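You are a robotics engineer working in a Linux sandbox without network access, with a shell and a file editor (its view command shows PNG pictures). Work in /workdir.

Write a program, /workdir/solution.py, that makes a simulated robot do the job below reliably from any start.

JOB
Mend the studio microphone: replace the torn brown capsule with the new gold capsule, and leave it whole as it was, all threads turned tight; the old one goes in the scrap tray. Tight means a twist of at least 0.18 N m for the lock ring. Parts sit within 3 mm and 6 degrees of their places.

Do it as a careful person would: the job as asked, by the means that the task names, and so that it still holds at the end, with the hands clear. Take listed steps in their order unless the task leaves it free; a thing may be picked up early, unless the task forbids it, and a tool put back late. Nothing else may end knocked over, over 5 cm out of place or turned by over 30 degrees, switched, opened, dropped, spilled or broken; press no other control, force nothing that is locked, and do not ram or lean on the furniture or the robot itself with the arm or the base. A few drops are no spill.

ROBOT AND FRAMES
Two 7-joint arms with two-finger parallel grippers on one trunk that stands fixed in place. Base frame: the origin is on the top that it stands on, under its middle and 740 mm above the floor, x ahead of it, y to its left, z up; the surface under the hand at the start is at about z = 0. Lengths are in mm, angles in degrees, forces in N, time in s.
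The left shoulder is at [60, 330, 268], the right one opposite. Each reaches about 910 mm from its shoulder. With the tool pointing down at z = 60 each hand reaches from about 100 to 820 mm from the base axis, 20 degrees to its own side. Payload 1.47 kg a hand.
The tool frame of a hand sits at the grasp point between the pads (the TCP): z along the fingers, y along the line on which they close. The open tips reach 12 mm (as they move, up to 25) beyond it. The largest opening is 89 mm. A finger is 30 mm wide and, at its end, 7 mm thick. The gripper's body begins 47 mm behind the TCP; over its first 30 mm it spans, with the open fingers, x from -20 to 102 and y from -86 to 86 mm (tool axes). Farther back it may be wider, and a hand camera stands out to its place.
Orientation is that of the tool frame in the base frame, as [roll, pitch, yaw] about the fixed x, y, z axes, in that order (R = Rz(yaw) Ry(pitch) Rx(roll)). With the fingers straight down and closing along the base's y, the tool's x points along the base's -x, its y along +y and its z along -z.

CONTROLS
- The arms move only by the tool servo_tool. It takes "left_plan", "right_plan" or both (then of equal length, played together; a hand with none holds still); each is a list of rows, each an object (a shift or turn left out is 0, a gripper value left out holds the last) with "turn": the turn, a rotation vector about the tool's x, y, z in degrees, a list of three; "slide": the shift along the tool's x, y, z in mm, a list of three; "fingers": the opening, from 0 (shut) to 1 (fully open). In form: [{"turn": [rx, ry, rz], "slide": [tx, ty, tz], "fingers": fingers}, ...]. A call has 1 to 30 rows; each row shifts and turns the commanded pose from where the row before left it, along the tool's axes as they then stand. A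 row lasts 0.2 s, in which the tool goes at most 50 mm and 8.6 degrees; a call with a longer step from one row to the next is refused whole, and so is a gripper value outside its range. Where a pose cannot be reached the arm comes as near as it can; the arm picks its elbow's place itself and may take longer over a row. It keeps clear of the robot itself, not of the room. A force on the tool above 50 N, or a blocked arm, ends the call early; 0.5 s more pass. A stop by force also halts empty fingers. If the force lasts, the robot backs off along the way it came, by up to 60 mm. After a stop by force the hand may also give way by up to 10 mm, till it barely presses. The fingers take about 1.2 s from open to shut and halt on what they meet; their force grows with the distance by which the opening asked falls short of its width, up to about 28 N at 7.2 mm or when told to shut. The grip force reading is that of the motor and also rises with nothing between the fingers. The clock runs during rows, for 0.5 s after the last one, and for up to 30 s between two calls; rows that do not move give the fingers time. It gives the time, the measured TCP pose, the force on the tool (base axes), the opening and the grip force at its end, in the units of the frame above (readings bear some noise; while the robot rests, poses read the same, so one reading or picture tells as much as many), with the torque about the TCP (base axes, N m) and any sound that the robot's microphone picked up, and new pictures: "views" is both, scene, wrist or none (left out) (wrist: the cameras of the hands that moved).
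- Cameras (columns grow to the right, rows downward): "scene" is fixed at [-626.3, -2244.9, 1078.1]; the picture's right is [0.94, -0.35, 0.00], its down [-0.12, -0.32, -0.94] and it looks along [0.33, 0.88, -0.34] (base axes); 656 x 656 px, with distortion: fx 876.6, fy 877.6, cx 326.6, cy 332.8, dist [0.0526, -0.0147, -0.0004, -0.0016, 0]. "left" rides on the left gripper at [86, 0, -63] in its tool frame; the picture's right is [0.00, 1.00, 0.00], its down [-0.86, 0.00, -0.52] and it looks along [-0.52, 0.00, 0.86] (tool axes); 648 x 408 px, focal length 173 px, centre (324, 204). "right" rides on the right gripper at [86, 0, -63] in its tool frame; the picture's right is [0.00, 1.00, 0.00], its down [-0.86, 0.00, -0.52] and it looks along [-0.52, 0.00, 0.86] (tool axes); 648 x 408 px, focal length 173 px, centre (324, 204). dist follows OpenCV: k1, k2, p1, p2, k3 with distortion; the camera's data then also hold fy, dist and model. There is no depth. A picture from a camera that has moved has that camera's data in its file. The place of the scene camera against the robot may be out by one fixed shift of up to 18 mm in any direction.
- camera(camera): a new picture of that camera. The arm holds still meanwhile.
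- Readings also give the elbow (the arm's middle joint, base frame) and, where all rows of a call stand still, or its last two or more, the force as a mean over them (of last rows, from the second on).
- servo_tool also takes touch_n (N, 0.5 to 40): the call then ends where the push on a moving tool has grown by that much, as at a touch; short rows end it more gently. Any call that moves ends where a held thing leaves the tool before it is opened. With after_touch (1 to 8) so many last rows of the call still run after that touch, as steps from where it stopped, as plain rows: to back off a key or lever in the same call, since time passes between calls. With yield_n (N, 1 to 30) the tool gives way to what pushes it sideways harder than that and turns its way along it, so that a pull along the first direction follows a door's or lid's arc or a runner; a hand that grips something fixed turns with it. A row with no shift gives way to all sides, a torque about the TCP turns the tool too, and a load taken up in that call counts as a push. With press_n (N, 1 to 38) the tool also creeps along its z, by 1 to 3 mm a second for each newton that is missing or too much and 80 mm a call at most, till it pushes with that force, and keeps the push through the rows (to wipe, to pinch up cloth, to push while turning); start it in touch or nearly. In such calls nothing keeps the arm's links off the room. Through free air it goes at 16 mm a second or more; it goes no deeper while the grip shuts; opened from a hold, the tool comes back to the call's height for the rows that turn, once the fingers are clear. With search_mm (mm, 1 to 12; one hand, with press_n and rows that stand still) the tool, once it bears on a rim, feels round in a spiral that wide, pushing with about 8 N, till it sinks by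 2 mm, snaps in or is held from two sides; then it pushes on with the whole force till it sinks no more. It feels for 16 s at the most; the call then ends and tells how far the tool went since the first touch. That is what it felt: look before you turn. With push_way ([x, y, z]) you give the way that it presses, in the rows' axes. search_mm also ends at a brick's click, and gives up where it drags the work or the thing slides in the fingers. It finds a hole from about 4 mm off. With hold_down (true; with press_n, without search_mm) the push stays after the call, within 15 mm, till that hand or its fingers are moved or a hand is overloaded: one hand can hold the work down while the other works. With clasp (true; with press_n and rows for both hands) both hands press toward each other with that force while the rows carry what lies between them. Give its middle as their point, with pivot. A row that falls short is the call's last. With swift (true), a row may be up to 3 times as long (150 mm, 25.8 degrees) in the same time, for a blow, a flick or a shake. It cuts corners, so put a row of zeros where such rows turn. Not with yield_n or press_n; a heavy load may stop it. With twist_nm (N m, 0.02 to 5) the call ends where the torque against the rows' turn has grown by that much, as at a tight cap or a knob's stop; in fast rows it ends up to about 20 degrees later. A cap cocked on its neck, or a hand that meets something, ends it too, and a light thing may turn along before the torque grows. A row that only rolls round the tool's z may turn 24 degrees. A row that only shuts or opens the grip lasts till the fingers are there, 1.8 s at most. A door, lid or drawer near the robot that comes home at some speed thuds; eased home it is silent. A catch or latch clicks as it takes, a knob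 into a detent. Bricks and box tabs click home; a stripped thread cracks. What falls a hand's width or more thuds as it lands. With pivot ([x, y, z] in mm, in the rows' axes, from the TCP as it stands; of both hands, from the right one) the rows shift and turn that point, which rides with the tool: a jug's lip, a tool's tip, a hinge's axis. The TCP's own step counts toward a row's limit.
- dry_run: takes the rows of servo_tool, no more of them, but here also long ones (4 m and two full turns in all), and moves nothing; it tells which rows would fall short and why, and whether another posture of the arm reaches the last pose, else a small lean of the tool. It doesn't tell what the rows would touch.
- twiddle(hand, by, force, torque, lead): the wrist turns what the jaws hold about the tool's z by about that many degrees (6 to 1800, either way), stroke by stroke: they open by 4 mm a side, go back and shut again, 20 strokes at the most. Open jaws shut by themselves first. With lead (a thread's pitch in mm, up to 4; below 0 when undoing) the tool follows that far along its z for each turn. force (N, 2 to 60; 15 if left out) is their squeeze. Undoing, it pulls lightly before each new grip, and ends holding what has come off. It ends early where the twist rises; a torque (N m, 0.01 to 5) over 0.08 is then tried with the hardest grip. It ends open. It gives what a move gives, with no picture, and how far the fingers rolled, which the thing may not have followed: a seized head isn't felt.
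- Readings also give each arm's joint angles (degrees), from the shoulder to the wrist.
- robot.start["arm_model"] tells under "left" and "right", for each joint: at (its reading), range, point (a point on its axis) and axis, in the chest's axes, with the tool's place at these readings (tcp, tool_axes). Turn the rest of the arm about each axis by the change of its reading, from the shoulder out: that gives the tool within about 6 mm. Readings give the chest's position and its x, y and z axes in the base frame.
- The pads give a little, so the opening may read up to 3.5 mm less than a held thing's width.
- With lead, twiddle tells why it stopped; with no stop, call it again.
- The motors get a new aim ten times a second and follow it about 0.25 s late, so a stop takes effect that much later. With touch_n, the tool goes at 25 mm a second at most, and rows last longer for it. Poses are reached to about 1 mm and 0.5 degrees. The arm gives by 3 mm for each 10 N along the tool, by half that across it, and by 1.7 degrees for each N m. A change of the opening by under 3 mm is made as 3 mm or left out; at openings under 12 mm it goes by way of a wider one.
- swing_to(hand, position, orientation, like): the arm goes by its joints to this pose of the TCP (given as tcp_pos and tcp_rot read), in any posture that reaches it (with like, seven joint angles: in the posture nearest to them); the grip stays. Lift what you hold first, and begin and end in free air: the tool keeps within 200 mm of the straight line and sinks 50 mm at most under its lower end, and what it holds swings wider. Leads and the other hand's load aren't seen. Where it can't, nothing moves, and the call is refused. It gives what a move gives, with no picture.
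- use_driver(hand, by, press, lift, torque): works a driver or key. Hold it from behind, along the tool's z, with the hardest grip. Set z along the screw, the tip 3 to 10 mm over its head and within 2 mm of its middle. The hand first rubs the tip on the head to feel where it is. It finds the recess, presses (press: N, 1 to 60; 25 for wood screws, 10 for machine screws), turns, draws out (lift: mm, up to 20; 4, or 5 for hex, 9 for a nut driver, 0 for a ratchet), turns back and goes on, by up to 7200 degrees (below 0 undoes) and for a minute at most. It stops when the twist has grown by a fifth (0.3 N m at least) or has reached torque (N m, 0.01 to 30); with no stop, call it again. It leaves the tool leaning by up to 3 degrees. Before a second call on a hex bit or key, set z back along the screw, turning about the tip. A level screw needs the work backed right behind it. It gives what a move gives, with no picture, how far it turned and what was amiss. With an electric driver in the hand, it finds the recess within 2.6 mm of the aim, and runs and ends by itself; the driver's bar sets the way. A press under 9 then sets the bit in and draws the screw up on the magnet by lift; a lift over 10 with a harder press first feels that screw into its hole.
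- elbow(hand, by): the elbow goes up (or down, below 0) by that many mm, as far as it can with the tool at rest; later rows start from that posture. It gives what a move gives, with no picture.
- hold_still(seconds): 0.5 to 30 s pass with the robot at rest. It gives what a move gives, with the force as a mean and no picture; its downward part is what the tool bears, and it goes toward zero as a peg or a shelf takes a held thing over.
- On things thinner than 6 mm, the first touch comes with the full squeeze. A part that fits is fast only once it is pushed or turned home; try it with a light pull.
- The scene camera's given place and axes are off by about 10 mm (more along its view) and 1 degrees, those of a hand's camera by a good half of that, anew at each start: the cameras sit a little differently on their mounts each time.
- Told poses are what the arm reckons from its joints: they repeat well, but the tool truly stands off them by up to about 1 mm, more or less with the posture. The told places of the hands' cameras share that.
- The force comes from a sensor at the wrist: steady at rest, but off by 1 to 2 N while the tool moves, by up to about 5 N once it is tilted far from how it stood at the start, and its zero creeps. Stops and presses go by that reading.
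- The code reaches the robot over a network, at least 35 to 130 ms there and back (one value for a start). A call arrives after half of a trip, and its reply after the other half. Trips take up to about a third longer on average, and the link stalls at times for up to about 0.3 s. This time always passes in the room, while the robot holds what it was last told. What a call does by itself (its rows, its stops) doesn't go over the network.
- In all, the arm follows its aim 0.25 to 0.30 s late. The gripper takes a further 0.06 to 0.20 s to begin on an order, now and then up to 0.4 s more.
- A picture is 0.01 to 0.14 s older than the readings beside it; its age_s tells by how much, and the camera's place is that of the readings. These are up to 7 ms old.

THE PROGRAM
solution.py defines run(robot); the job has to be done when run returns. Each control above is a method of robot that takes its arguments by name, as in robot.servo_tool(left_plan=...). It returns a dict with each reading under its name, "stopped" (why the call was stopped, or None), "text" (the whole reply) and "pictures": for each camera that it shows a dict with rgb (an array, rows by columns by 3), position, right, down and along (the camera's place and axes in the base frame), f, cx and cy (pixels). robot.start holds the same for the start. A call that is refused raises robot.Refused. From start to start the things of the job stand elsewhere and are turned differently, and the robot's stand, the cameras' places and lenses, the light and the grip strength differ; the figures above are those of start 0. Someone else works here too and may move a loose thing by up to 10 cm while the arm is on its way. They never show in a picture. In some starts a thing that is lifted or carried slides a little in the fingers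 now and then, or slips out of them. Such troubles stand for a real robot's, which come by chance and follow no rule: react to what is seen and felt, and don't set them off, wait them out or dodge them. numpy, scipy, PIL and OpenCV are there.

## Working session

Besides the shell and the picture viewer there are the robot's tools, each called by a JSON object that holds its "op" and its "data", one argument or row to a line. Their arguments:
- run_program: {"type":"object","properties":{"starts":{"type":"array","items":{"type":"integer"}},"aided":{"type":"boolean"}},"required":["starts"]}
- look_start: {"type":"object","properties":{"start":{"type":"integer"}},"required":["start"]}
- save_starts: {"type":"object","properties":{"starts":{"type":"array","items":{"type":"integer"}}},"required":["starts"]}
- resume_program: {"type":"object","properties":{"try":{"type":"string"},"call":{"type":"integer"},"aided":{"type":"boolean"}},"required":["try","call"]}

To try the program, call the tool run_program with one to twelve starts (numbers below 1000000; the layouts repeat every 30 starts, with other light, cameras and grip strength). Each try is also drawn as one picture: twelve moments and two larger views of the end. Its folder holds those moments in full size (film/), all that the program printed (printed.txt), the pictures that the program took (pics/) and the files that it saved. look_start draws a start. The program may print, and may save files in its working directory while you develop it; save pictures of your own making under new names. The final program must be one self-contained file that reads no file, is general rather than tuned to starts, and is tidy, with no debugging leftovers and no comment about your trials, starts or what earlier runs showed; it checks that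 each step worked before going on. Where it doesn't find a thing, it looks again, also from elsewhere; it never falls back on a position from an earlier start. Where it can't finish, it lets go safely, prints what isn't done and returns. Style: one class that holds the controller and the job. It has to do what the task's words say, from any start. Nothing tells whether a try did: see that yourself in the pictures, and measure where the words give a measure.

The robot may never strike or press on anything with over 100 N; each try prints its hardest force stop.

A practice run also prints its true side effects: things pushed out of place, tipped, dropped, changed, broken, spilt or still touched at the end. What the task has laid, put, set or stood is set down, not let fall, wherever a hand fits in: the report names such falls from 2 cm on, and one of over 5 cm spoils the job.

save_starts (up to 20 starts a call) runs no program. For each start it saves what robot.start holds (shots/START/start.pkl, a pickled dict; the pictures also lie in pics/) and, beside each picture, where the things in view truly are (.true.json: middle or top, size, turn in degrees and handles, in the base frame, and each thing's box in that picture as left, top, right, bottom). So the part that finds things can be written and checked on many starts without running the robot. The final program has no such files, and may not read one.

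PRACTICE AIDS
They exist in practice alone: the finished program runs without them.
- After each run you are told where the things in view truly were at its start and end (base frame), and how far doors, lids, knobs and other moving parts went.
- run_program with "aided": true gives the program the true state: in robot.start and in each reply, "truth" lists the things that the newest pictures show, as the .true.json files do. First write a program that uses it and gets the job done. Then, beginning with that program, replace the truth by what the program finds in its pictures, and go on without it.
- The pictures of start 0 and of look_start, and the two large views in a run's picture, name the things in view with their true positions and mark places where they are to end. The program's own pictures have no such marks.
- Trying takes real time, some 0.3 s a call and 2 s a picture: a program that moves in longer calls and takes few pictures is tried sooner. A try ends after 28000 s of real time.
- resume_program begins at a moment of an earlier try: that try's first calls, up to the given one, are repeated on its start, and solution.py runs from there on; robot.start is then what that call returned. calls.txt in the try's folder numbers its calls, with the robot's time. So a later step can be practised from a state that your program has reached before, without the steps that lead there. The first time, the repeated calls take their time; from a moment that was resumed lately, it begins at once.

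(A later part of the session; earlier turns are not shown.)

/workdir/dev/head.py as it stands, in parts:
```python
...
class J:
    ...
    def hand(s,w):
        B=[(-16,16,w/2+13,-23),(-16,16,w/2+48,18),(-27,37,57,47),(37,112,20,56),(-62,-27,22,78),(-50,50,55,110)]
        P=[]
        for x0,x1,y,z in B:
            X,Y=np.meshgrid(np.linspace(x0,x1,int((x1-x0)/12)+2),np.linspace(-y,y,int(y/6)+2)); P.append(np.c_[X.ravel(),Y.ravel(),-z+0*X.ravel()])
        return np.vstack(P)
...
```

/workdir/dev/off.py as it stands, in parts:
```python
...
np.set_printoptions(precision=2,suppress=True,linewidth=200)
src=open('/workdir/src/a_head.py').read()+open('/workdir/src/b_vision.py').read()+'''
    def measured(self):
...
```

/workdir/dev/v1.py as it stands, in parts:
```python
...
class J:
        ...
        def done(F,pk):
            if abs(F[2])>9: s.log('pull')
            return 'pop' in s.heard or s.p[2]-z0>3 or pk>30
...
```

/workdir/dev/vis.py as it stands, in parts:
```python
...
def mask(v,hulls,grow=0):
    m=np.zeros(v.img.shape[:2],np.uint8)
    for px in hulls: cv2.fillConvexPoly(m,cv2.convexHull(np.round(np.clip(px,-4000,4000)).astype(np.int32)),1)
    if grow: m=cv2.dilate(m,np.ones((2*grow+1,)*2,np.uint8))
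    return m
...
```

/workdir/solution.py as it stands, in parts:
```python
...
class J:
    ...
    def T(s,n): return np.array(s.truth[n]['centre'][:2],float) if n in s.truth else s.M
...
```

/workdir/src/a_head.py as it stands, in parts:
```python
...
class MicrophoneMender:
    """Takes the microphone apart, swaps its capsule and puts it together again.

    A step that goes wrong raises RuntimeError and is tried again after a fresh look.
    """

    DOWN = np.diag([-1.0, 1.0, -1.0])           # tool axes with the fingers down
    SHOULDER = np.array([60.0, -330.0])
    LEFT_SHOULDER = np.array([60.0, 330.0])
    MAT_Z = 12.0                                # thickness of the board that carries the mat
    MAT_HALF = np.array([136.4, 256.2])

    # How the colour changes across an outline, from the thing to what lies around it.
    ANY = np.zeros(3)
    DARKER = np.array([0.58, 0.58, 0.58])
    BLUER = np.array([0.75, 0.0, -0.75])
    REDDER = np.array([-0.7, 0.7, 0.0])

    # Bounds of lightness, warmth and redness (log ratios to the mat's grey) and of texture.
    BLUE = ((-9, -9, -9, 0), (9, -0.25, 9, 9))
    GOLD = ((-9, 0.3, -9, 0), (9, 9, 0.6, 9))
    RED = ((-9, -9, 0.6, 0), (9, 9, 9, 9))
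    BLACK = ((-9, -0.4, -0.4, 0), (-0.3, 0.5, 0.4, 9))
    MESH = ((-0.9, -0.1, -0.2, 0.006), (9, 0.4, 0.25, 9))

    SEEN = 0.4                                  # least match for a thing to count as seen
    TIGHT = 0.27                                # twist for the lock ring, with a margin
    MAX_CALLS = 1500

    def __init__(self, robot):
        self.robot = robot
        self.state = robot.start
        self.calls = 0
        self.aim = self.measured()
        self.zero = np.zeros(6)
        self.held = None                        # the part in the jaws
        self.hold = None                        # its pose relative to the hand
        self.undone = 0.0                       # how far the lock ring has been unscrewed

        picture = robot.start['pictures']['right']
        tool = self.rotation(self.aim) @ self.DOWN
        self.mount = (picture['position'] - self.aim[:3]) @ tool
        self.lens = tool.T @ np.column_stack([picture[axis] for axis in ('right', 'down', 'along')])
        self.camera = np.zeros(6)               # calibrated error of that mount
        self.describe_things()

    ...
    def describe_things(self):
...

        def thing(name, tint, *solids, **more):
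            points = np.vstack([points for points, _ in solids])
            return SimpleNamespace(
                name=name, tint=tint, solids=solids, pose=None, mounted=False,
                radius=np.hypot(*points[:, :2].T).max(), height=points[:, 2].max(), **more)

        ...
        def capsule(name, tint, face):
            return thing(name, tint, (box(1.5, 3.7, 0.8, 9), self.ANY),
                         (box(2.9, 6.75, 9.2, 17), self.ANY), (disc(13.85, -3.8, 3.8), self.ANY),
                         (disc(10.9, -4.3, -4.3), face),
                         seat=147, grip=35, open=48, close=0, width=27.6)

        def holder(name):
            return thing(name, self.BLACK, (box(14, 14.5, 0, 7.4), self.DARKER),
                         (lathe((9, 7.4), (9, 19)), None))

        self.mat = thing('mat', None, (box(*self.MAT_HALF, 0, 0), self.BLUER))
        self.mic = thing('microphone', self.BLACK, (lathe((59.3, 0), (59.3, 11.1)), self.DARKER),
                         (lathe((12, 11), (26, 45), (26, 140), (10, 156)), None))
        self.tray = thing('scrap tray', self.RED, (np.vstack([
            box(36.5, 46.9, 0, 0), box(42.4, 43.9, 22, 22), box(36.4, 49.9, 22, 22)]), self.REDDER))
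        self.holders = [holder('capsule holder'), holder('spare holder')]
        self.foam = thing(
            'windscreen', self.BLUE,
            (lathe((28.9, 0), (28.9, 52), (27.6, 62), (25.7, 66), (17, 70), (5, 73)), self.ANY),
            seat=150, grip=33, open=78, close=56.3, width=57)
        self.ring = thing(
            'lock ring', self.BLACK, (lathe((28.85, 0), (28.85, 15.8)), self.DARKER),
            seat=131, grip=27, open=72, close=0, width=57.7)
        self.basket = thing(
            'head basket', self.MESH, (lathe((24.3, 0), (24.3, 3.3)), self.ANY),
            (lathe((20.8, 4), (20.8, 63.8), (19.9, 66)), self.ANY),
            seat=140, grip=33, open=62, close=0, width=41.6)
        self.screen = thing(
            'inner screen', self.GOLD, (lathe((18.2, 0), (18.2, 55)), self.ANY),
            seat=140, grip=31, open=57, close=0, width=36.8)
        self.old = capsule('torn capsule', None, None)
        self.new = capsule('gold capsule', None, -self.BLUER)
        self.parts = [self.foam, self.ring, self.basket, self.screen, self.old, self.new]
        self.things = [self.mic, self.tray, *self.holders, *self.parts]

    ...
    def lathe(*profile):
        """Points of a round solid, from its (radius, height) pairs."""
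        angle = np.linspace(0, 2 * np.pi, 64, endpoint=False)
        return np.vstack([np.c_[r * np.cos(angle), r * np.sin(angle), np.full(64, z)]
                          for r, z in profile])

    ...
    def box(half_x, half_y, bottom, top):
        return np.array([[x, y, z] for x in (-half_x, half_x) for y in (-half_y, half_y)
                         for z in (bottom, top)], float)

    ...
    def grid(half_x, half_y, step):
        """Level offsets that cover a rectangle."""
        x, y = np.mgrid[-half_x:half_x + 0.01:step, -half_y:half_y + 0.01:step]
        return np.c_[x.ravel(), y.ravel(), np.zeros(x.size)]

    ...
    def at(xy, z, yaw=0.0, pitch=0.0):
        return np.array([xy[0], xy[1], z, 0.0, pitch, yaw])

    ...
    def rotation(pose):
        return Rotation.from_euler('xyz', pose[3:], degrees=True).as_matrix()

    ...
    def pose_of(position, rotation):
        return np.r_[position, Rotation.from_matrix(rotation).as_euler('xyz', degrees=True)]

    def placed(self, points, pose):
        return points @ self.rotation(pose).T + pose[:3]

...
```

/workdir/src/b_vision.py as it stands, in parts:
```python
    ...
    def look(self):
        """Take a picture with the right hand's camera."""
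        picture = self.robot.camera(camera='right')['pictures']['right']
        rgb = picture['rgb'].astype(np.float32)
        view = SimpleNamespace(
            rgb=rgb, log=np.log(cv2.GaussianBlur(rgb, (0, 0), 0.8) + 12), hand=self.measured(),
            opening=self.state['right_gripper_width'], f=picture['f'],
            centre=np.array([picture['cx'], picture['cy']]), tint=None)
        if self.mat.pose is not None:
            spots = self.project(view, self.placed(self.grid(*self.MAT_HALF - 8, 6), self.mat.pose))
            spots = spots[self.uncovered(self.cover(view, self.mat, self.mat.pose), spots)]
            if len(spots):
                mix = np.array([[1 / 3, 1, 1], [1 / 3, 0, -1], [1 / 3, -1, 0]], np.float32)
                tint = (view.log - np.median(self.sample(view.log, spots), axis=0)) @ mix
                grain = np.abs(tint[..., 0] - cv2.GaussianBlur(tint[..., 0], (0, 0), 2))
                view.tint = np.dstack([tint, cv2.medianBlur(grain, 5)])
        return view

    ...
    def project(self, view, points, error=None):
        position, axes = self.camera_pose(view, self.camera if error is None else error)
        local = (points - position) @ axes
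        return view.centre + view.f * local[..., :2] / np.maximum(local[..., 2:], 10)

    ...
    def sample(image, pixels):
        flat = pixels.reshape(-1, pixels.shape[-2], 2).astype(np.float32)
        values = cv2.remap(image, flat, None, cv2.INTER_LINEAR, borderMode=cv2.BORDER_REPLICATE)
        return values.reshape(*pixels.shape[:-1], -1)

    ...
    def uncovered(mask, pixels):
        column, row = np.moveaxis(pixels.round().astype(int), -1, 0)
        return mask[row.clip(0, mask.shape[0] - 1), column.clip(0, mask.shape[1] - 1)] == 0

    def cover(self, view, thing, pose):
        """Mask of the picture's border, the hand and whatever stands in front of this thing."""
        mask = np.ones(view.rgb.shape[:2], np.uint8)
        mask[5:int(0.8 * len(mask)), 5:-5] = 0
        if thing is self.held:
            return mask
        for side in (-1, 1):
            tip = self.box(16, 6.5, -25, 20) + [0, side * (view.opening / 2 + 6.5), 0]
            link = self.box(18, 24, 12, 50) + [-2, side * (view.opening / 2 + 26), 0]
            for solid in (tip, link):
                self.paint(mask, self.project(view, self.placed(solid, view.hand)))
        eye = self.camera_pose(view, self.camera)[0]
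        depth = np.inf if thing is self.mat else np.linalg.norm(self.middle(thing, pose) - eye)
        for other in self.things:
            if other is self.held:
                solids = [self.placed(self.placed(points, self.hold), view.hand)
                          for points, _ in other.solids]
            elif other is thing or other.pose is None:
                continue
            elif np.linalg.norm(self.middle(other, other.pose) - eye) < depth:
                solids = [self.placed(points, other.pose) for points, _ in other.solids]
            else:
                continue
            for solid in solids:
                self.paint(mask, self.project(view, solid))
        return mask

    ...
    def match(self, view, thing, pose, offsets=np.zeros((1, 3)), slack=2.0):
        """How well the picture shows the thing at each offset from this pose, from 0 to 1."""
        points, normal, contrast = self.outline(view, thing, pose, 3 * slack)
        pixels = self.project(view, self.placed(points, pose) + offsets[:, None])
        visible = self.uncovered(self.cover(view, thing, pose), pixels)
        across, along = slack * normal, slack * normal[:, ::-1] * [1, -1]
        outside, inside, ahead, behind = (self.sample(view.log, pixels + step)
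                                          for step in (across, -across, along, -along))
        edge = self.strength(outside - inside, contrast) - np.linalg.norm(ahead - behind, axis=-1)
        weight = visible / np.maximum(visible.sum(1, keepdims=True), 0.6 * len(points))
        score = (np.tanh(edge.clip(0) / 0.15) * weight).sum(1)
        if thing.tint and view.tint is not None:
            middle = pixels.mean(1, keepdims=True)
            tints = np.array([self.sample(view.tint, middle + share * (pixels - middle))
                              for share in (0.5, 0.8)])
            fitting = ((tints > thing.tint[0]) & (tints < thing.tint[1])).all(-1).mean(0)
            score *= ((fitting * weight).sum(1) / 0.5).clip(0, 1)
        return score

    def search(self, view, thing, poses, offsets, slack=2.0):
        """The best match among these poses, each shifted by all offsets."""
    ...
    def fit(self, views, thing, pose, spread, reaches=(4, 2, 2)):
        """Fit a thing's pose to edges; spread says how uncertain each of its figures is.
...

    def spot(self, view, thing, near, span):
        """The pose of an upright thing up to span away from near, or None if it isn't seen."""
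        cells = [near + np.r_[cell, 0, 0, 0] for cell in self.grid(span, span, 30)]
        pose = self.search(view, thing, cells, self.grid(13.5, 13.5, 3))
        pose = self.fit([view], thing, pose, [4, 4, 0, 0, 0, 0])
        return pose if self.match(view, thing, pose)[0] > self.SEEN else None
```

```bash
cd /workdir && python3 - <<'E'
p='src/b_vision.py'; s=open(p).read()
s=s.replace('''        mask[5:int(0.8 * len(mask)), 5:-5] = 0
        if thing is self.held:
            return mask
''','''        if thing is self.held:
            foot = self.project(view, view.hand[:3] - [0, 0, thing.grip - 8])
            mask[5:int(foot[1]) if thing is self.foam else None] = 0
            return mask
        mask[5:int(0.8 * len(mask)), 5:-5] = 0
''')
s=s.replace('''        weight = visible / np.maximum(visible.sum(1, keepdims=True), 0.6 * len(points))
''','''        needed = 12 if thing is self.held else 0.6 * len(points)
        weight = visible / np.maximum(visible.sum(1, keepdims=True), needed)
''')
s=s.replace("if thing.tint and view.tint is not None:","if thing.tint and view.tint is not None and thing is not self.held:")
s=s.replace('''self.placed(self.placed(points, self.hold), view.hand)''','''self.placed(points - [0, 0, other.grip], view.hand)''')
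a=s.index("    def spot(")
s=s[:a]+'''    def spot(self, view, thing, near=None, yaws=(0,)):
        """Where a thing stands, near a given pose or anywhere on the mat; None if it isn't seen."""
        if near is None:
            cells = self.placed(self.grid(*self.MAT_HALF - 10, 30), self.mat.pose)
            poses = [self.at(cell, self.MAT_Z, self.mat.pose[5] + yaw) for cell in cells
                     for yaw in yaws if self.room(cell, thing) > -15]
        else:
            poses = [near]
        pose = self.search(view, thing, poses, self.grid(15, 15, 3))
        pose = self.fit([view], thing, pose, [4, 4, 0, 0, 0, thing.keyed * 5])
        return pose if self.match(view, thing, pose)[0] > self.SEEN else None

    def height_error(self, view, part, pose, lowest, highest):
        """By how much a part stands higher than this pose, and how well it matches there."""
        rises = np.arange(lowest, highest + 0.1, 1.0)
        scores = self.match(view, part, pose, np.outer(rises, [0, 0, 1]))
        guess = pose + [0, 0, rises[(scores - 0.003 * np.abs(rises)).argmax()], 0, 0, 0]
        found = self.fit([view], part, guess, [0.3, 0.3, 3, 0, 0, 0], (2, 2))
        return found[2] - pose[2], self.match(view, part, found)[0]

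'''
open(p,'w').write(s)
p='src/a_head.py'; s=open(p).read()
s=s.replace('''        self.hold = None                        # its pose relative to the hand
''','''        self.heard = ''
''')
s=s.replace("def thing(name, tint, *solids, **more):","def thing(name, tint, *solids, keyed=False, **more):").replace("pose=None, mounted=False,","keyed=keyed, pose=None, mounted=False,")
s=s.replace("seat=147, grip=35,","keyed=True, seat=147, grip=35,").replace("(lathe((9, 7.4), (9, 19)), None))","(lathe((9, 7.4), (9, 19)), None), keyed=True)")
s=s.replace('''        self.tray = thing('scrap tray', self.RED, (np.vstack([
            box(36.5, 46.9, 0, 0), box(42.4, 43.9, 22, 22), box(36.4, 49.9, 22, 22)]), self.REDDER))
''','''        tray = np.vstack([box(36.5, 46.9, 0, 0), box(42.4, 43.9, 22, 22), box(36.4, 49.9, 22, 22)])
        self.tray = thing('scrap tray', self.RED, (tray, self.REDDER), keyed=True)
''')
s=s.replace("SEEN = 0.4 ","SEEN = 0.45")
s=s.replace('''    MAT_HALF = np.array([136.4, 256.2])
''','''    MAT_HALF = np.array([136.4, 256.2])
    PALM = 47.0                                 # from the TCP back to the gripper's body
    TIPS = 25.0                                 # from the TCP to the shut fingertips
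    PITCH = 2.0                                 # of the lock ring's thread
''')
s=s.replace("    MAX_CALLS = 1500\n","    TRIES = 4\n    MAX_CALLS = 1200\n")
open(p,'w').write(s)
E
cat > src/c_motion.py <<'E'
    # ---------------------------------------------------------------- readings and moves

    def measured(self):
        """The hand's pose as read, with the yaw counted as far as the wrist is wound."""
        tool = Rotation.from_euler('xyz', self.state['right_tcp_rot'], degrees=True).as_matrix()
        pose = self.pose_of(self.state['right_tcp_pos'], tool @ self.DOWN)
        wound = self.neutral_yaw(pose) - self.state['right_joint angles'][6]
        pose[5] += 360 * round((wound - pose[5]) / 360)
        return pose

    def neutral_yaw(self, xy):
        """The yaw of the hand at this place with the wrist in the middle of its range."""
        dx, dy = xy[:2] - self.SHOULDER
        return np.degrees(np.arctan2(dy, dx)) - 180

    def wrench(self):
        return np.r_[self.state['right_ft_force'], self.state['right_moment']] - self.zero

    def tare(self):
        self.send([{}] * 3, self.aim)
        self.zero = self.zero + self.wrench()

    def send(self, rows, end, **options):
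        """Play rows that lead to the pose end; return why they stopped early, if they did."""
        self.calls += 1
        if self.calls > self.MAX_CALLS:
            raise TimeoutError('the job takes too many moves')
        self.state = self.robot.servo_tool(right_plan=rows, **options)
        stop, text = self.state['stopped'] or '', self.state['text']
        self.heard += ''.join(line for line in text.splitlines() if line.startswith('heard'))
        if "row's line" in stop:
            self.aim = np.r_[end[:2], self.measured()[2], end[3:]]
        elif stop or 'out of reach' in text:
            self.aim = self.measured()
            if 'torque' not in stop and 'left the tool' not in stop:
                raise RuntimeError(stop or 'a pose is out of reach')
        else:
            self.aim = end
        return stop

    def play(self, path, **options):
        """Send the hand through a list of poses."""
        rows = []
        for last, pose in zip([self.aim, *path], path):
            tool = self.rotation(last) @ self.DOWN
            turn = Rotation.from_matrix(tool.T @ self.rotation(pose) @ self.DOWN)
            rows.append({'turn': turn.as_rotvec(degrees=True).round(5).tolist(),
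                         'slide': ((pose[:3] - last[:3]) @ tool).round(5).tolist()})
        for first in range(0, len(rows), 30):
            stop = self.send(rows[first:first + 30], path[:first + 30][-1], **options)
            if stop:
                return stop
        return ''

    def move(self, target, step=45, turn=8, rest=0, **options):
        """Go straight to a pose, by step mm and turn degrees a row; True if a guard stopped it."""
        for _ in range(8):
            start = self.aim.copy()
            path = []
            if turn > 8:                        # fast rows may only roll round the tool's z
                start[3:5] = target[3:5]
                path.append(start)
            way = target - start
            count = np.ceil(max(np.linalg.norm(way[:3]) / step, np.linalg.norm(way[3:]) / turn))
            path += list(np.linspace(start, target, max(int(count), 1) + 1)[1:]) + [target] * rest
            stop = self.play(path, **options)
            if 'left the tool' not in stop:
                return bool(stop)
            self.check_hold()
        raise RuntimeError('the part keeps shifting in the jaws')

    def shift(self, dz, **options):
        return self.move(self.aim + [0, 0, dz, 0, 0, 0], **options)

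    def spin(self, yaw):
        if abs(yaw - self.aim[5]) > 0.1:
            self.move(self.at(self.aim, self.aim[2], yaw), turn=23)

    def grip(self, opening):
        self.send([{'fingers': min(opening / 89, 1.0)}], self.aim)

    def settle(self, target, **options):
        """Go to a pose and take out what the arm misses it by."""
        self.move(target, **options)
        for _ in range(3):
            miss = target[:2] - self.measured()[:2]
            if np.abs(miss).max() < 0.45:
                break
            self.move(self.aim + np.r_[0.8 * miss, 0, 0, 0, 0])

    def lower(self, z, step, touch):
        """Go down to this height or until the hand bears on something; True if it does."""
        self.tare()
        bottom = self.aim + [0, 0, z - self.measured()[2], 0, 0, 0]
        for _ in range(8):
            if self.aim[2] <= bottom[2] or not self.move(bottom, step=step, touch_n=touch):
                break
            self.shift(-2, rest=2)
            if self.wrench()[2] > 1.8:
                self.shift(self.measured()[2] - self.aim[2])
                return True
        return False

    def feed(self, dz, count, done):
        """Go on by dz at a time, yielding sideways, until done(force); True if it came to that."""
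        self.tare()
        aside = np.zeros(2)
        for _ in range(count):
            force = self.wrench()[:3]
            aside = 0.7 * aside + 0.25 * force[:2] if abs(force[2]) > 1.5 else np.zeros(2)
            self.move(self.aim + np.r_[aside, dz, 0, 0, 0], rest=2)
            if done(abs(self.wrench()[2])):
                return True
        return False

    def ceiling(self, xy):
        """How high the arm can hold the fingers down over this place."""
        return 130 + (705 - np.linalg.norm(xy[:2] - self.SHOULDER)) / 0.32

    def within_reach(self, xy, z):
        """The nearest place to xy over which the arm reaches this height."""
        way = xy[:2] - self.SHOULDER
        return self.SHOULDER + way * min(1, (705 - 0.32 * (z - 130)) / np.linalg.norm(way))

    def top(self):
        """The height of the microphone with what is on it."""
        return self.MAT_Z + max([self.mic.height] + [part.seat + part.height
                                                     for part in self.parts if part.mounted])

    def safe_height(self):
        """The TCP height that takes the hand, and a part that has slid in it, over everything."""
        return self.top() + (self.TIPS + 15 if self.held is None else self.held.grip + 24)

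    def rise(self, **options):
        """Go straight up toward the safe height; True if a guard stopped the hand."""
        dz = min(self.safe_height(), self.ceiling(self.aim)) - self.aim[2]
        return dz > 1 and self.shift(dz, **options)

    def travel(self, target):
        """Go to a pose by way of the safe height."""
        high = max(self.safe_height(), target[2])
        if np.linalg.norm((target - self.aim)[[0, 1, 5]]) > 6:
            self.rise()
            if self.aim[2] < high - 1:
                self.move(self.at(self.within_reach(self.aim, high), high, self.aim[5]))
            if abs(target[5] - self.aim[5]) > 60:
                self.spin(np.clip(target[5], *self.neutral_yaw(self.aim) + [-165, 165]))
            self.move(self.at(self.within_reach(target, high), high, target[5]))
            if target[2] < self.ceiling(target) < high:
                self.move(self.at(target, self.ceiling(target), target[5]))
        if np.linalg.norm(target - self.aim) > 0.5:
            self.move(target)

    def stow_left_hand(self):
        """Swing the left hand round its shoulder, out of the right one's way."""
        tool = Rotation.from_euler('xyz', self.state['left_tcp_rot'], degrees=True).as_matrix()
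        arm = np.r_[self.state['left_tcp_pos'][:2] - self.LEFT_SHOULDER, 0]
        swing = 65 - np.degrees(np.arctan2(arm[1], arm[0]))
        count = int(abs(swing) / 5) + 1
        turn = np.array([0, 0, swing / count])
        slide = Rotation.from_rotvec(turn, degrees=True).apply(arm) - arm
        row = {'turn': (turn @ tool).tolist(), 'slide': (slide @ tool).tolist()}
        self.state = self.robot.servo_tool(left_plan=[row] * count)

    # ---------------------------------------------------------------- room for parts and hand

    def obstacles(self, besides):
        """Upright cylinders (x, y, radius, top) round the other things."""
        return np.array([[*thing.pose[:2], np.hypot(*points[:, :2].T).max(),
                          thing.pose[2] + points[:, 2].max()]
                         for thing in self.things if thing.pose is not None and thing is not besides
                         and not (thing.mounted and besides is self.mic)
                         for points, _ in thing.solids]).reshape(-1, 4)

    def room(self, xy, thing):
        """The gap to the other things that a thing would have at this place."""
        others = self.obstacles(thing)
        gaps = np.linalg.norm(others[:, :2] - xy[:2], axis=1) - others[:, 2] - thing.radius
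        return gaps.min(initial=np.inf)

    def clearance(self, pose, opening, obstacles):
        """The gap between these obstacles and the hand, with its camera, at this pose."""
        undersides = [(0, 16, opening / 2 + 13, -23), (0, 16, opening / 2 + 48, 18),
                      (-5, 32, 57, 47), (-75, 38, 20, 56), (44, 18, 22, 78), (0, 50, 55, 110)]
        points = self.placed(np.vstack([self.grid(half_x, half_y, 8) + [x, 0, z]
                                        for x, half_x, half_y, z in undersides]), pose)[:, None]
        aside = np.linalg.norm(points[..., :2] - obstacles[:, :2], axis=-1) - obstacles[:, 2]
        return np.maximum(aside, points[..., 2] - obstacles[:, 3]).min()

    def best_yaw(self, thing, z, opening, pitch=0.0):
        """The yaw nearest to zero at which the hand gets at a thing with room to spare."""
        yaws = [yaw for yaw in range(-300, 61, 15) if abs(yaw - self.neutral_yaw(thing.pose)) < 168]
        obstacles = self.obstacles(thing)
        return max(yaws, key=lambda yaw: min(
            self.clearance(self.at(thing.pose, z, yaw, pitch), opening, obstacles), 14) - abs(yaw) / 90)

    def parking_place(self, part):
        """A free place on the mat that leaves the hand its way to the new capsule and the tray."""
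        obstacles = self.obstacles(part)
        errands = [self.at(self.tray.pose, self.MAT_Z + 35, pitch=30)]
        if not self.new.mounted and self.new.pose is not None:
            errands.append(self.new.pose + [0, 0, self.new.grip, 0, 0, 0])

        def merit(xy):
            itself = np.array([[*xy[:2], part.radius, self.MAT_Z + part.height]])
            gap = min(self.room(xy, part),
                      self.clearance(self.at(xy, self.MAT_Z + part.grip), part.open, obstacles),
                      *(self.clearance(pose, self.new.open, itself) for pose in errands))
            return min(gap, 26) - 0.02 * np.linalg.norm(xy[:2] - self.mic.pose[:2])

        places = [xy for xy in self.placed(self.grid(*self.MAT_HALF - 36, 20), self.mat.pose)
                  if 240 < np.linalg.norm(xy[:2] - self.SHOULDER) < 660
                  and np.linalg.norm(xy[:2] - self.LEFT_SHOULDER) > 215 and self.neutral_yaw(xy) > -168]
        return self.at(max(places, key=merit), self.MAT_Z)

E
cat > src/d_job.py <<'E'
    # ---------------------------------------------------------------- finding things

    def seat(self, part):
        """The pose of a part on the microphone."""
        return self.at(self.mic.pose, self.MAT_Z + part.seat, self.mic.pose[5] * part.keyed)

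    def update_mounted(self):
        for part in self.parts:
            if part.mounted:
                part.pose = self.seat(part)

    def find_work(self):
        """Roughly find the mat and the microphone on it, from here or from elsewhere."""
        for lookout in (None, (330, -100), (330, 120), (300, -280)):
            if lookout:
                self.move(self.at(lookout, 400))
            view = self.look()
            mats = [self.at((340, 60), self.MAT_Z, yaw) for yaw in range(-90, 90, 4)]
            mat = self.search(view, self.mat, mats, self.grid(160, 300, 10), 5)
            mat = self.fit([view], self.mat, mat, [20, 20, 0, 0, 0, 4], (10, 5))
            if self.match(view, self.mat, mat, slack=5)[0] > self.SEEN:
                self.mat.pose = mat
                self.mic.pose = self.spot(self.look(), self.mic)
                if self.mic.pose is not None:
                    return
        raise RuntimeError('the microphone is not to be seen')

    def survey(self):
        """Calibrate the camera on the edges of the mat, and find everything on it."""
        for thing in self.things:
            thing.pose, thing.mounted = None, thing in self.shell or thing is self.old
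        self.find_work()
        self.update_mounted()
        views = [self.look()]
        self.move(self.at(self.within_reach(self.mic.pose, 340), 340))
        for yaw in (0, -90, -180, -270):
            self.spin(yaw)
            views.append(self.look())
        self.spin(0)
        for side in (-100, 100):
            self.move(self.at(self.within_reach(self.mic.pose[:2] + [40, side], 290), 290))
            views.append(self.look())
        self.mat.pose = self.fit(views, self.mat, self.mat.pose,
                                 [10, 10, 0, 0, 0, 3, 8, 8, 8, 1, 1, 1], (10, 5, 3, 2))
        if np.median([self.match(view, self.mat, self.mat.pose)[0] for view in views]) < self.SEEN:
            raise RuntimeError('the camera could not be calibrated')
        self.mic.pose = self.fit(views, self.mic, self.mic.pose, [10, 10, 0, 0, 0, 0], (8, 4, 2, 2))
        self.update_mounted()

        for thing, yaws in ((self.tray, (0, 45, 90, 135)), *((it, (0, 45)) for it in self.holders)):
            sightings = (self.spot(view, thing, yaws=yaws) for view in views[::-1])
            pose = next((pose for pose in sightings if pose is not None), None)
            if pose is not None:
                thing.pose = self.fit(views, thing, pose, [4, 4, 0, 0, 0, 10])
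        standing = [holder.pose + [0, 0, 10, 0, 0, turn] for holder in self.holders
                    if holder.pose is not None for turn in (-180, -90, 0, 90, 180)
                    if abs(holder.pose[5] + turn) <= 90]
        if self.tray.pose is None or not standing:
            raise RuntimeError('the tray or the gold capsule is not to be seen')
        self.new.pose = max(standing, key=lambda pose: sum(
            self.match(view, self.new, pose)[0] for view in views))
        self.holders.sort(key=lambda holder: np.inf if holder.pose is None
                          else np.linalg.norm(holder.pose - self.new.pose))

    def find(self, thing):
        """See where a thing stands: where it was, elsewhere in view, or from other places."""
        yaws = (0, 45, 90, 135) if thing.keyed else (0,)
        for lookout in (None, (70, 0), (40, -150), (40, 150), (-60, 0), (140, -80), (140, 80)):
            if lookout:
                self.travel(self.at(self.within_reach(self.mic.pose[:2] + lookout, 300), 300))
            view = self.look()
            pose = None if thing.pose is None else self.spot(view, thing, thing.pose)
            if pose is None:
                pose = self.spot(view, thing, yaws=yaws)
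            if pose is not None:
                return pose
        raise RuntimeError(f'the {thing.name} is not to be seen')

    def hover(self, thing, z, yaw=lambda: 0.0):
        """Bring the hand over a thing, following it if somebody has moved it."""
        for _ in range(4):
            self.travel(self.at(thing.pose, z, yaw()))
            pose = self.find(thing)
            if thing is not self.mic or np.linalg.norm(pose[:2] - thing.pose[:2]) > 1.5:
                thing.pose = pose
                self.update_mounted()
            if np.linalg.norm(pose[:2] - self.aim[:2]) < 5:
                return
        raise RuntimeError(f'the {thing.name} keeps moving')

    def hover_mic(self, yaw=0.0):
        self.hover(self.mic, self.safe_height(), lambda: yaw)

    def check_hold(self):
        """Make sure that the part is still in the jaws; return how far it has slid down."""
        part, slid = self.held, 0.0
        if part is None:
            return slid
        there = part is self.foam or abs(self.state['right_gripper_width'] - part.width) < 3
        if there and part in (self.foam, self.new):
            view = self.look()
            view.hand = np.zeros(6)
            error, match = self.height_error(view, part, self.at((0, 0), -part.grip), -24, 8)
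            slid, there = -error, match > self.SEEN
        if not there:
            raise RuntimeError(f'the {part.name} has slipped out')
        return slid

    # ---------------------------------------------------------------- handling parts

    def grasp(self, part, yaw=0.0):
        """Go down round a part from above it and close the jaws."""
        self.settle(self.at(part.pose, self.aim[2], yaw))
        if self.lower(part.pose[2] + part.grip, 5, 5):
            raise RuntimeError(f'the hand met something on its way to the {part.name}')
        self.settle(self.at(part.pose, self.aim[2], yaw))
        self.grip(part.close)
        self.tare()
        if abs(self.state['right_gripper_width'] - part.width) > 3:
            raise RuntimeError(f'the jaws missed the {part.name}')

    def take_hold(self, part):
        self.held, part.mounted, part.pose = part, False, None

    def release(self, opening):
        part, self.held = self.held, None
        self.grip(opening)
        return part

    def fetch(self, part):
        """Pick a part up from the mat."""
        z = part.pose[2] + part.grip
        self.rise()
        self.grip(part.open)
        self.hover(part, z + 80, lambda: self.best_yaw(part, z, part.open))
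        self.grasp(part, self.aim[5])
        self.take_hold(part)
        self.shift(12, step=3)
        self.check_hold()

    def park(self):
        """Stand the held part on a free place of the mat."""
        place = self.parking_place(self.held)
        z = self.MAT_Z + self.held.grip
        self.travel(self.at(place, z + 30))
        self.check_hold()
        self.lower(z - 2, 2, 3)
        part = self.release(self.held.open)
        part.pose = place
        self.shift(80)
        part.pose = self.find(part)

    def take_off(self, part):
        """Lift a part of the shell off the microphone and park it."""
        if not part.mounted:
            return
        if part is self.ring:
            self.unscrew()
        else:
            self.rise()
            self.grip(part.open)
            self.hover_mic()
            self.grasp(part)
        self.take_hold(part)
        if self.rise(step=5, touch_n=9):
            self.held, part.mounted = None, True
            self.update_mounted()
            raise RuntimeError(f'the {part.name} is stuck')
        self.check_hold()
        self.park()

    def put_on(self, part):
        """Bring a part of the shell back and let it down onto its seat."""
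        if not part.mounted:
            self.fetch(part)
            self.hover_mic()
            self.check_hold()
            rim = self.top() + part.grip
            for dx in (0, 2, -2):
                self.settle(self.at(self.mic.pose[:2] + [dx, 0], self.aim[2]))
                self.lower(self.seat(part)[2] + part.grip - 1.5, 2.5, 3.5)
                if self.measured()[2] < rim - 15:
                    break
                self.move(self.at(self.aim, rim + 20), step=5)
            else:
                raise RuntimeError(f'the {part.name} does not go on')
            self.release(part.open)
            part.mounted = True
            self.update_mounted()
        if part is self.ring:
            self.tighten()
        else:
            self.check_seat(part)

    def check_seat(self, part):
        """See that a part is down on its seat, and nudge it there if it is not."""
        self.hover_mic()
        error, match = self.height_error(self.look(), part, part.pose, -3, 45)
        if match < self.SEEN:
            self.lost = part
            raise RuntimeError(f'the {part.name} is not on the microphone')
        if error > 2:
            touch = self.top() + self.TIPS
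            self.move(self.at(part.pose, touch + error + 10))
            self.grip(0)
            self.lower(touch - 4, 2, 4)
            high = self.measured()[2] - touch
            self.shift(15)
            if high > 2.5:
                raise RuntimeError(f'the {part.name} stands {high:.0f} mm too high')

    # ---------------------------------------------------------------- the lock ring

    def reach_ring(self):
        """Bring the open jaws round the lock ring, by a touch of the palm on the head basket."""
        touch = self.MAT_Z + self.basket.seat + self.basket.height - self.PALM
        self.grip(self.ring.open)
        if self.aim[2] > touch + 20:
            self.hover_mic()
        self.settle(self.at(self.mic.pose, touch + 10), step=20)
        if not self.lower(touch - 5, 1, 2.5) or abs(self.measured()[2] - touch) > 3:
            raise RuntimeError('the head basket is not at its height')
        return self.measured()[2] + 1.5

    def on_ring(self, z, yaw):
        """The hand's pose on the ring at some yaw of a stroke, following the thread."""
        return self.at(self.mic.pose, z + self.PITCH * (yaw + 270) / 360, yaw)

    def grip_ring(self, z, yaw):
        self.move(self.on_ring(z, yaw), turn=23)
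        self.tare()
        self.grip(0)
        if abs(self.state['right_gripper_width'] - self.ring.width) > 3:
            raise RuntimeError('the jaws missed the lock ring')

    def unscrew(self):
        """Turn the ring stroke by stroke, until it follows a light pull."""
        z = self.reach_ring()
        for stroke in range(8):
            self.grip_ring(z, -270)
            if stroke == 0:
                self.move(self.on_ring(z, -260), turn=1)
            self.move(self.on_ring(z, 0), turn=15)
            self.undone += 270
            self.shift(3.5, rest=2)
            if self.wrench()[2] > -2:
                return
            self.shift(-3.5)
            self.grip(self.ring.width + 10)
        raise RuntimeError('the lock ring does not come off')

    def tighten(self):
        """Run the ring down, slowly near the end of its thread, and turn it tight."""
        z = self.reach_ring()
        for stroke in range(12):
            self.grip_ring(z, 0)
            quick = np.clip(self.undone - 400, 0, 270)
            press = [0, 0, -1 if stroke == 0 else 0, 0, 0, 0]
            met = quick > 0 and self.move(self.on_ring(z, -quick) + press, turn=14, twist_nm=0.15)
            if not met and quick < 270:
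                met = self.move(self.on_ring(z, -270), turn=1.6, twist_nm=0.09)
            for _ in range(30 if met else 0):
                self.move(self.aim - [0, 0, 0, 0, 0, 0.4], rest=2)
                if self.wrench()[5] > self.TIGHT:
                    break
            tight = met and self.wrench()[5] > self.TIGHT
            self.undone += self.aim[5]
            self.grip(self.ring.width + 10)
            if tight:
                break
        else:
            raise RuntimeError('the lock ring does not get tight')
        if self.undone > 500:
            self.undone = 0
            self.take_off(self.ring)
            raise RuntimeError('the lock ring jammed on its thread')
        self.rise()
        self.spin(0)

    # ---------------------------------------------------------------- the capsules

    def gauge_slot(self):
        """Find how the capsule, and so its slot, is turned, by a look from right above it."""
        views = [self.look()]
        self.move(self.at(self.within_reach(self.mic.pose[:2] + [86, 0], self.aim[2]), self.aim[2]))
        views.append(self.look())
        pose = max((self.at(self.old.pose, self.old.pose[2], yaw) for yaw in range(-90, 90, 5)),
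                   key=lambda pose: sum(self.match(view, self.old, pose)[0] for view in views))
        self.mic.pose[5] = self.fit(views, self.old, pose, [0.5, 0.5, 0.5, 0, 0, 5], (3, 2))[5]
        self.update_mounted()

    def pull_old(self):
        self.rise()
        self.grip(self.old.open)
        self.hover_mic()
        self.gauge_slot()
        self.hover_mic(self.mic.pose[5])
        self.grasp(self.old, self.mic.pose[5])
        start, self.heard = self.aim.copy(), ''
        z = self.measured()[2]
        self.feed(1.2, 24, lambda force: 'pop' in self.heard or self.measured()[2] > z + 3)
        if abs(self.wrench()[2]) > 6:
            self.move(start, step=1)
            raise RuntimeError('the torn capsule does not come out')
        self.take_hold(self.old)
        self.shift(12, step=3)
        self.check_hold()

    def tray_litter(self):
        """The share of the tray's floor that something covers."""
        view = self.look()
        floor = self.project(view, self.placed(self.grid(32, 40, 2) + [0, 0, 8], self.tray.pose))
        floor = floor[self.uncovered(self.cover(view, self.tray, self.tray.pose), floor)]
        return np.mean(self.sample(view.tint, floor)[:, 2] < self.RED[0][2]) if len(floor) else 0

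    def scrap_old(self):
        """Pull the torn capsule and lay it in the tray, leaning so that it settles on its face."""
        if self.old.mounted:
            self.pull_old()
        if self.held is self.old:
            low = self.MAT_Z + 35
            self.hover(self.tray, 140, lambda: self.best_yaw(self.tray, low, self.old.open, 30))
            self.check_hold()
            above = self.aim.copy()
            place = self.placed(np.array([8, 0, 0]), self.at(self.tray.pose, 0, above[5]))
            self.move(self.at(place, 110, above[5], 30))
            self.move(self.at(place, low + 25, above[5], 30))
            self.lower(low - 15, 1.5, 2.5)
            self.release(self.old.width + 10)
            self.shift(60)
            self.move(above)
        self.hover(self.tray, 140, lambda: self.aim[5])
        if self.tray_litter() < 0.04:
            raise RuntimeError('the torn capsule is not in the tray')

    def enter_slot(self):
        """Feel the held capsule's blade into its slot."""
        yaw = self.mic.pose[5]
        self.hover_mic(yaw)
        rim = self.top() + self.new.grip + self.check_hold()
        tries = sorted(self.grid(3.6, 2.4, 1.2)[:, :2], key=np.linalg.norm)
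        for offset in tries[:21]:
            self.settle(self.at(self.mic.pose[:2] + offset, rim + 4, yaw))
            self.feed(-1.5, 11, lambda force: force > 2)
            if self.measured()[2] < rim - 3.5:
                return
            self.move(self.at(self.aim, rim + 4, yaw))
        raise RuntimeError('the gold capsule does not find its slot')

    def fit_new(self):
        """Put the gold capsule into its slot and press it home with the fingertips."""
        if self.held is None and not self.new.mounted:
            self.rise()
            self.grip(self.new.open)
            self.hover(self.new, self.new.pose[2] + self.new.grip + 80, lambda: self.holder_yaw())
            self.grasp(self.new, self.aim[5])
            self.take_hold(self.new)
            self.shift(20, step=3)
        self.heard = ''
        if self.held is self.new:
            self.enter_slot()
            self.release(self.new.width + 10)
            self.new.mounted = True
            self.update_mounted()
        above = self.at(self.mic.pose, self.top() + self.TIPS + 7, self.mic.pose[5])
        self.travel(above)
        self.grip(0)
        self.feed(-2, 22, lambda force: 'snap' in self.heard or force > 42)
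        self.move(above, step=5)
        if 'snap' not in self.heard:
            raise RuntimeError('the gold capsule does not snap home')

    def holder_yaw(self):
        return (self.holders[0].pose[5] - self.new.pose[5] + 45) % 90 - 45 + self.new.pose[5]

    # ---------------------------------------------------------------- the job

    def recover(self):
        """Get the hand clear after trouble: park what it holds, and look for what it has lost."""
        self.send([{}] * 5, self.aim)
        try:
            self.check_hold()
        except RuntimeError:
            self.lost, self.held = self.held, None
        if self.held is None:
            self.grip(self.state['right_gripper_width'] + 14)
        if self.mic.pose is None:
            return
        self.rise(step=8)
        if self.held in self.shell:
            self.park()
        if self.lost is not None:
            part = self.lost
            part.mounted, part.pose = False, None
            self.hover_mic()
            part.mounted = self.height_error(self.look(), part, self.seat(part), -3, 8)[1] > 0.6
            part.pose = self.seat(part) if part.mounted else self.find(part)
            self.lost = None

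    def attempt(self, step, *arguments):
        for tried in range(self.TRIES):
            try:
                if tried:
                    self.recover()
                return step(*arguments)
            except (RuntimeError, self.robot.Refused) as trouble:
                if tried == self.TRIES - 1:
                    raise
                print(f'Trying again: {trouble}')

    def run(self):
        steps = [('find the microphone', self.survey)]
        steps += [(f'take off the {part.name}', self.take_off, part) for part in self.shell]
        steps += [('scrap the torn capsule', self.scrap_old), ('fit the gold one', self.fit_new)]
        steps += [(f'put the {part.name} back', self.put_on, part) for part in self.shell[::-1]]
        self.stow_left_hand()
        try:
            while steps:
                self.attempt(*steps[0][1:])
                steps.pop(0)
            self.shift(40)
            print('The microphone is mended.')
        except (RuntimeError, TimeoutError, self.robot.Refused) as trouble:
            print(f'Stopped: {trouble}. Not done: {"; ".join(step[0] for step in steps)}.')


def run(robot):
    MicrophoneMender(robot).run()
E
python3 - <<'E'
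p='/workdir/src/a_head.py'; s=open(p).read()
s=s.replace("        self.parts = [self.foam, self.ring, self.basket, self.screen, self.old, self.new]\n","        self.shell = [self.foam, self.ring, self.basket, self.screen]\n        self.parts = [*self.shell, self.old, self.new]\n")
s=s.replace("        self.heard = ''\n","        self.lost = None                        # a part that has got away\n        self.heard = ''\n")
open(p,'w').write(s)
E
```

```text
(no output)
```

```bash
cd /workdir && cat > src/z_dev.py <<'E'


import contextlib, pickle, traceback, sys
np.set_printoptions(precision=1, suppress=True, linewidth=200)
TN = {'microphone': 'studio microphone', 'gold capsule': 'new gold capsule', 'torn capsule': 'torn brown capsule'}
class Tap:
    def __init__(s, r): s.r = r; s.start = r.start; s.Refused = r.Refused; s.shots = []; s.T = {}; s.st = r.start; s.n = 0; s.fresh = {}
    def servo_tool(s, **k):
        s.n += 1; s.st = s.r.servo_tool(**k); stop = s.st['stopped']
        h = [l for l in s.st['text'].splitlines() if l.startswith('heard')]
        if h or (stop and "row's line" not in stop and 'torque' not in stop): print('   !', s.n, s.st['clock'], h, (stop or '')[:90], s.st['right_tcp_pos'], s.st['right_gripper_width'])
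        return s.st
    def camera(s, camera):
        s.n += 1; r = s.r.camera(camera=camera); pic = dict(r['pictures'][camera]); pic['png'] = cv2.imencode('.png', pic.pop('rgb'))[1]
        f = sys._getframe(2); tag = []
        while f and len(tag) < 3:
            if f.f_code.co_name not in ('look', 'wrapped', 'attempt', 'run', '<genexpr>'): tag.append(f.f_code.co_name)
            f = f.f_back
        s.shots.append({'tag': '/'.join(tag[::-1]), 'cam': camera, 'pic': pic, 'n': s.n, 'st': {k: v for k, v in s.st.items() if k not in ('pictures', 'truth', 'arm_model')}, 'truth': r.get('truth')})
        s.fresh = {x['name']: x for x in r.get('truth', []) if 'centre' in x}; s.T.update(s.fresh)
        return r
class Dev(MicrophoneMender):
    def tr(s, thing):
        t = s.robot.fresh.get(TN.get(thing.name, thing.name))
        return '' if not t else f"T{np.array(t['centre'][:2]).astype(int)} z{t['foot_top_z'][0]:.0f} y{t['yaw'] + 90:.0f} t{t['tilt']}"
    def say(s, *a): print(f"{s.state['clock']:.0f} c{s.robot.n} s{len(s.robot.shots) - 1}", *a)
    def attempt(s, step, *a):
        s.say('STEP', step.__name__, a[0].name if a else ''); return super().attempt(step, *a)
    def survey(s):
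        super().survey(); s.say('cam', s.camera, 'mat', s.mat.pose, *[f'{t.name} {t.pose}' for t in (s.mic, s.tray, *s.holders, s.new)])
    def spot(s, view, thing, near=None, yaws=(0,)):
        p = super().spot(view, thing, near, yaws)
        s.say('spot', thing.name, 'wide' if near is None else 'near', None if p is None else f'{p[[0, 1, 5]]} q{s.match(view, thing, p)[0]:.2f}', s.tr(thing)); return p
    def height_error(s, view, part, pose, a, b):
        r = super().height_error(view, part, pose, a, b); s.say('height', part.name, 'err %.1f q%.2f' % r, s.tr(part), 'tcp', s.measured()[:3]); return r
    def lower(s, z, step, touch):
        r = super().lower(z, step, touch); s.say('lower', round(z, 1), r, s.measured()[:3]); return r
    def feed(s, dz, count, done):
        L = []
        def d(f): L.append(f'{s.measured()[2]:.1f}:{f:.1f}'); return done(f)
        r = super().feed(dz, count, d); s.say('feed', dz, r, *L[-7:]); return r
    def grip(s, w):
        m = s.wrench()[5]; super().grip(w)
        if w < 57 or abs(m) > .1: s.say('grip', w, s.state['right_gripper_width'], 'Mz %.2f' % m, 'undone %.0f' % s.undone, s.measured()[[0, 1, 2, 5]])
    def gauge_slot(s):
        super().gauge_slot(); s.say('slot yaw %.1f' % s.mic.pose[5], s.tr(s.old))
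    def tray_litter(s):
        r = super().tray_litter(); s.say('litter %.2f' % r); return r
    def parking_place(s, part):
        p = super().parking_place(part); s.say('place', p[:2] - s.mic.pose[:2]); return p
def run(robot):
    tap = Tap(robot)
    with open('log.txt', 'w') as f, contextlib.redirect_stdout(f):
        try: m = Dev(tap); m.run(); m.say('END')
        except Exception: print('CRASH', traceback.format_exc()[-900:])
        finally: pickle.dump(tap.shots, open('shots.pkl', 'wb'))
    print(*[l[:200] for l in open('log.txt') if l.startswith(('Trying', 'Stopped', 'The mic', 'CRASH'))], end='')
E
cat > build.sh <<'E'
#!/bin/sh
cd /workdir/src; cat a_head.py b_vision.py c_motion.py d_job.py > ../final.py
if [ "$1" = final ]; then cp ../final.py ../solution.py; else cat ../final.py z_dev.py $2 > ../solution.py; fi
python3 -m py_compile ../solution.py && wc -l ../final.py
E
chmod +x build.sh; ./build.sh; python3 -m pyflakes final.py 2>/dev/null
```

```text
998 ../final.py
```

{"op": "run_program", "data": {
  "starts": [30,35],
  "aided": true
}}

```text
start 30: the program ran to its end; ended at 358 s after 245 calls; force stops 0; side effects: none; picture: runs/024_start30/film.png
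truly, at the start (base frame, mm): windscreen middle [305.0, 80.0, 199.0], turned -90.0 degrees; new gold capsule middle [325.0, 210.0, 44.0], turned -90.0 degrees; lock ring middle [305.0, 80.0, 151.0], turned -90.0 degrees; mic scrap top [380.0, -110.0, 16.0], turned -90.0 degrees; studio microphone middle [305.0, 80.0, 90.0], turned -90.0 degrees; scrap tray middle [380.0, -110.0, 23.0], turned -90.0 degrees; microphone leaflet middle [571.0, 282.0, 133.0], turned -88.0 degrees; microphone board middle [305.0, 80.0, 16.0], turned -90.0 degrees
truly, at the end (base frame, mm): inner screen middle [261.0, -84.0, 40.0], turned -22.0 degrees; head basket middle [403.0, 136.0, 45.0], turned -20.0 degrees; windscreen middle [204.0, 159.0, 49.0], turned -89.0 degrees; new gold capsule middle [325.0, 210.0, 44.0], turned -90.0 degrees; lock ring middle [203.0, -4.0, 20.0], turned -165.0 degrees; torn brown capsule middle [370.0, -108.0, 20.0], turned -100.0 degrees; mic scrap top [380.0, -110.0, 16.0], turned -90.0 degrees; studio microphone middle [306.0, 59.0, 90.0], turned -69.0 degrees; microphone board middle [305.0, 80.0, 16.0], turned -90.0 degrees; microphone leaflet middle [571.0, 282.0, 133.0], turned -88.0 degrees; scrap tray middle [380.0, -110.0, 23.0], turned -90.0 degrees
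Trying again: the head basket is not at its height
 Trying again: a pose is out of reach
 Trying again: a pose is out of reach
 Trying again: a pose is out of reach
 Stopped: a pose is out of reach. Not done: fit the gold one; put the inner screen back; put the head basket back; put the lock ring back; put the windscreen back.

start 35: the program ran to its end; ended at 161 s after 121 calls; force stops 1, the hardest at 50 N; side effects: mic body was pushed out of place; mic basket is still touched; picture: runs/024_start35/film.png
truly, at the start (base frame, mm): windscreen middle [305.0, 180.0, 199.0], turned -90.0 degrees; new gold capsule middle [325.0, 310.0, 44.0], turned -90.0 degrees; lock ring middle [305.0, 180.0, 151.0], turned -90.0 degrees; mic scrap top [380.0, -10.0, 16.0], turned -90.0 degrees; studio microphone middle [305.0, 180.0, 90.0], turned -90.0 degrees; scrap tray middle [380.0, -10.0, 23.0], turned -90.0 degrees
truly, at the end (base frame, mm): head basket middle [357.0, 246.0, 194.0], turned 8.0 degrees; windscreen middle [204.0, 100.0, 49.0], turned -88.0 degrees; new gold capsule middle [325.0, 310.0, 44.0], turned -90.0 degrees; lock ring middle [356.0, 244.0, 161.0], turned 92.0 degrees; mic scrap top [380.0, -10.0, 16.0], turned -90.0 degrees; studio microphone middle [352.0, 244.0, 97.0], turned -64.0 degrees; microphone board middle [305.0, 180.0, 16.0], turned -90.0 degrees; microphone leaflet middle [574.0, 371.0, 133.0], turned -89.0 degrees; scrap tray middle [380.0, -10.0, 23.0], turned -90.0 degrees
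Trying again: the head basket is not at its height
 Trying again: the lock ring is stuck
 Trying again: the lock ring is stuck
 Stopped: stopped in row 4 (right hand): the force on the tool passed its limit at 50 N (the readings are from after the stop); the commanded pose is now the measured one. Not done: take off the lock r
```

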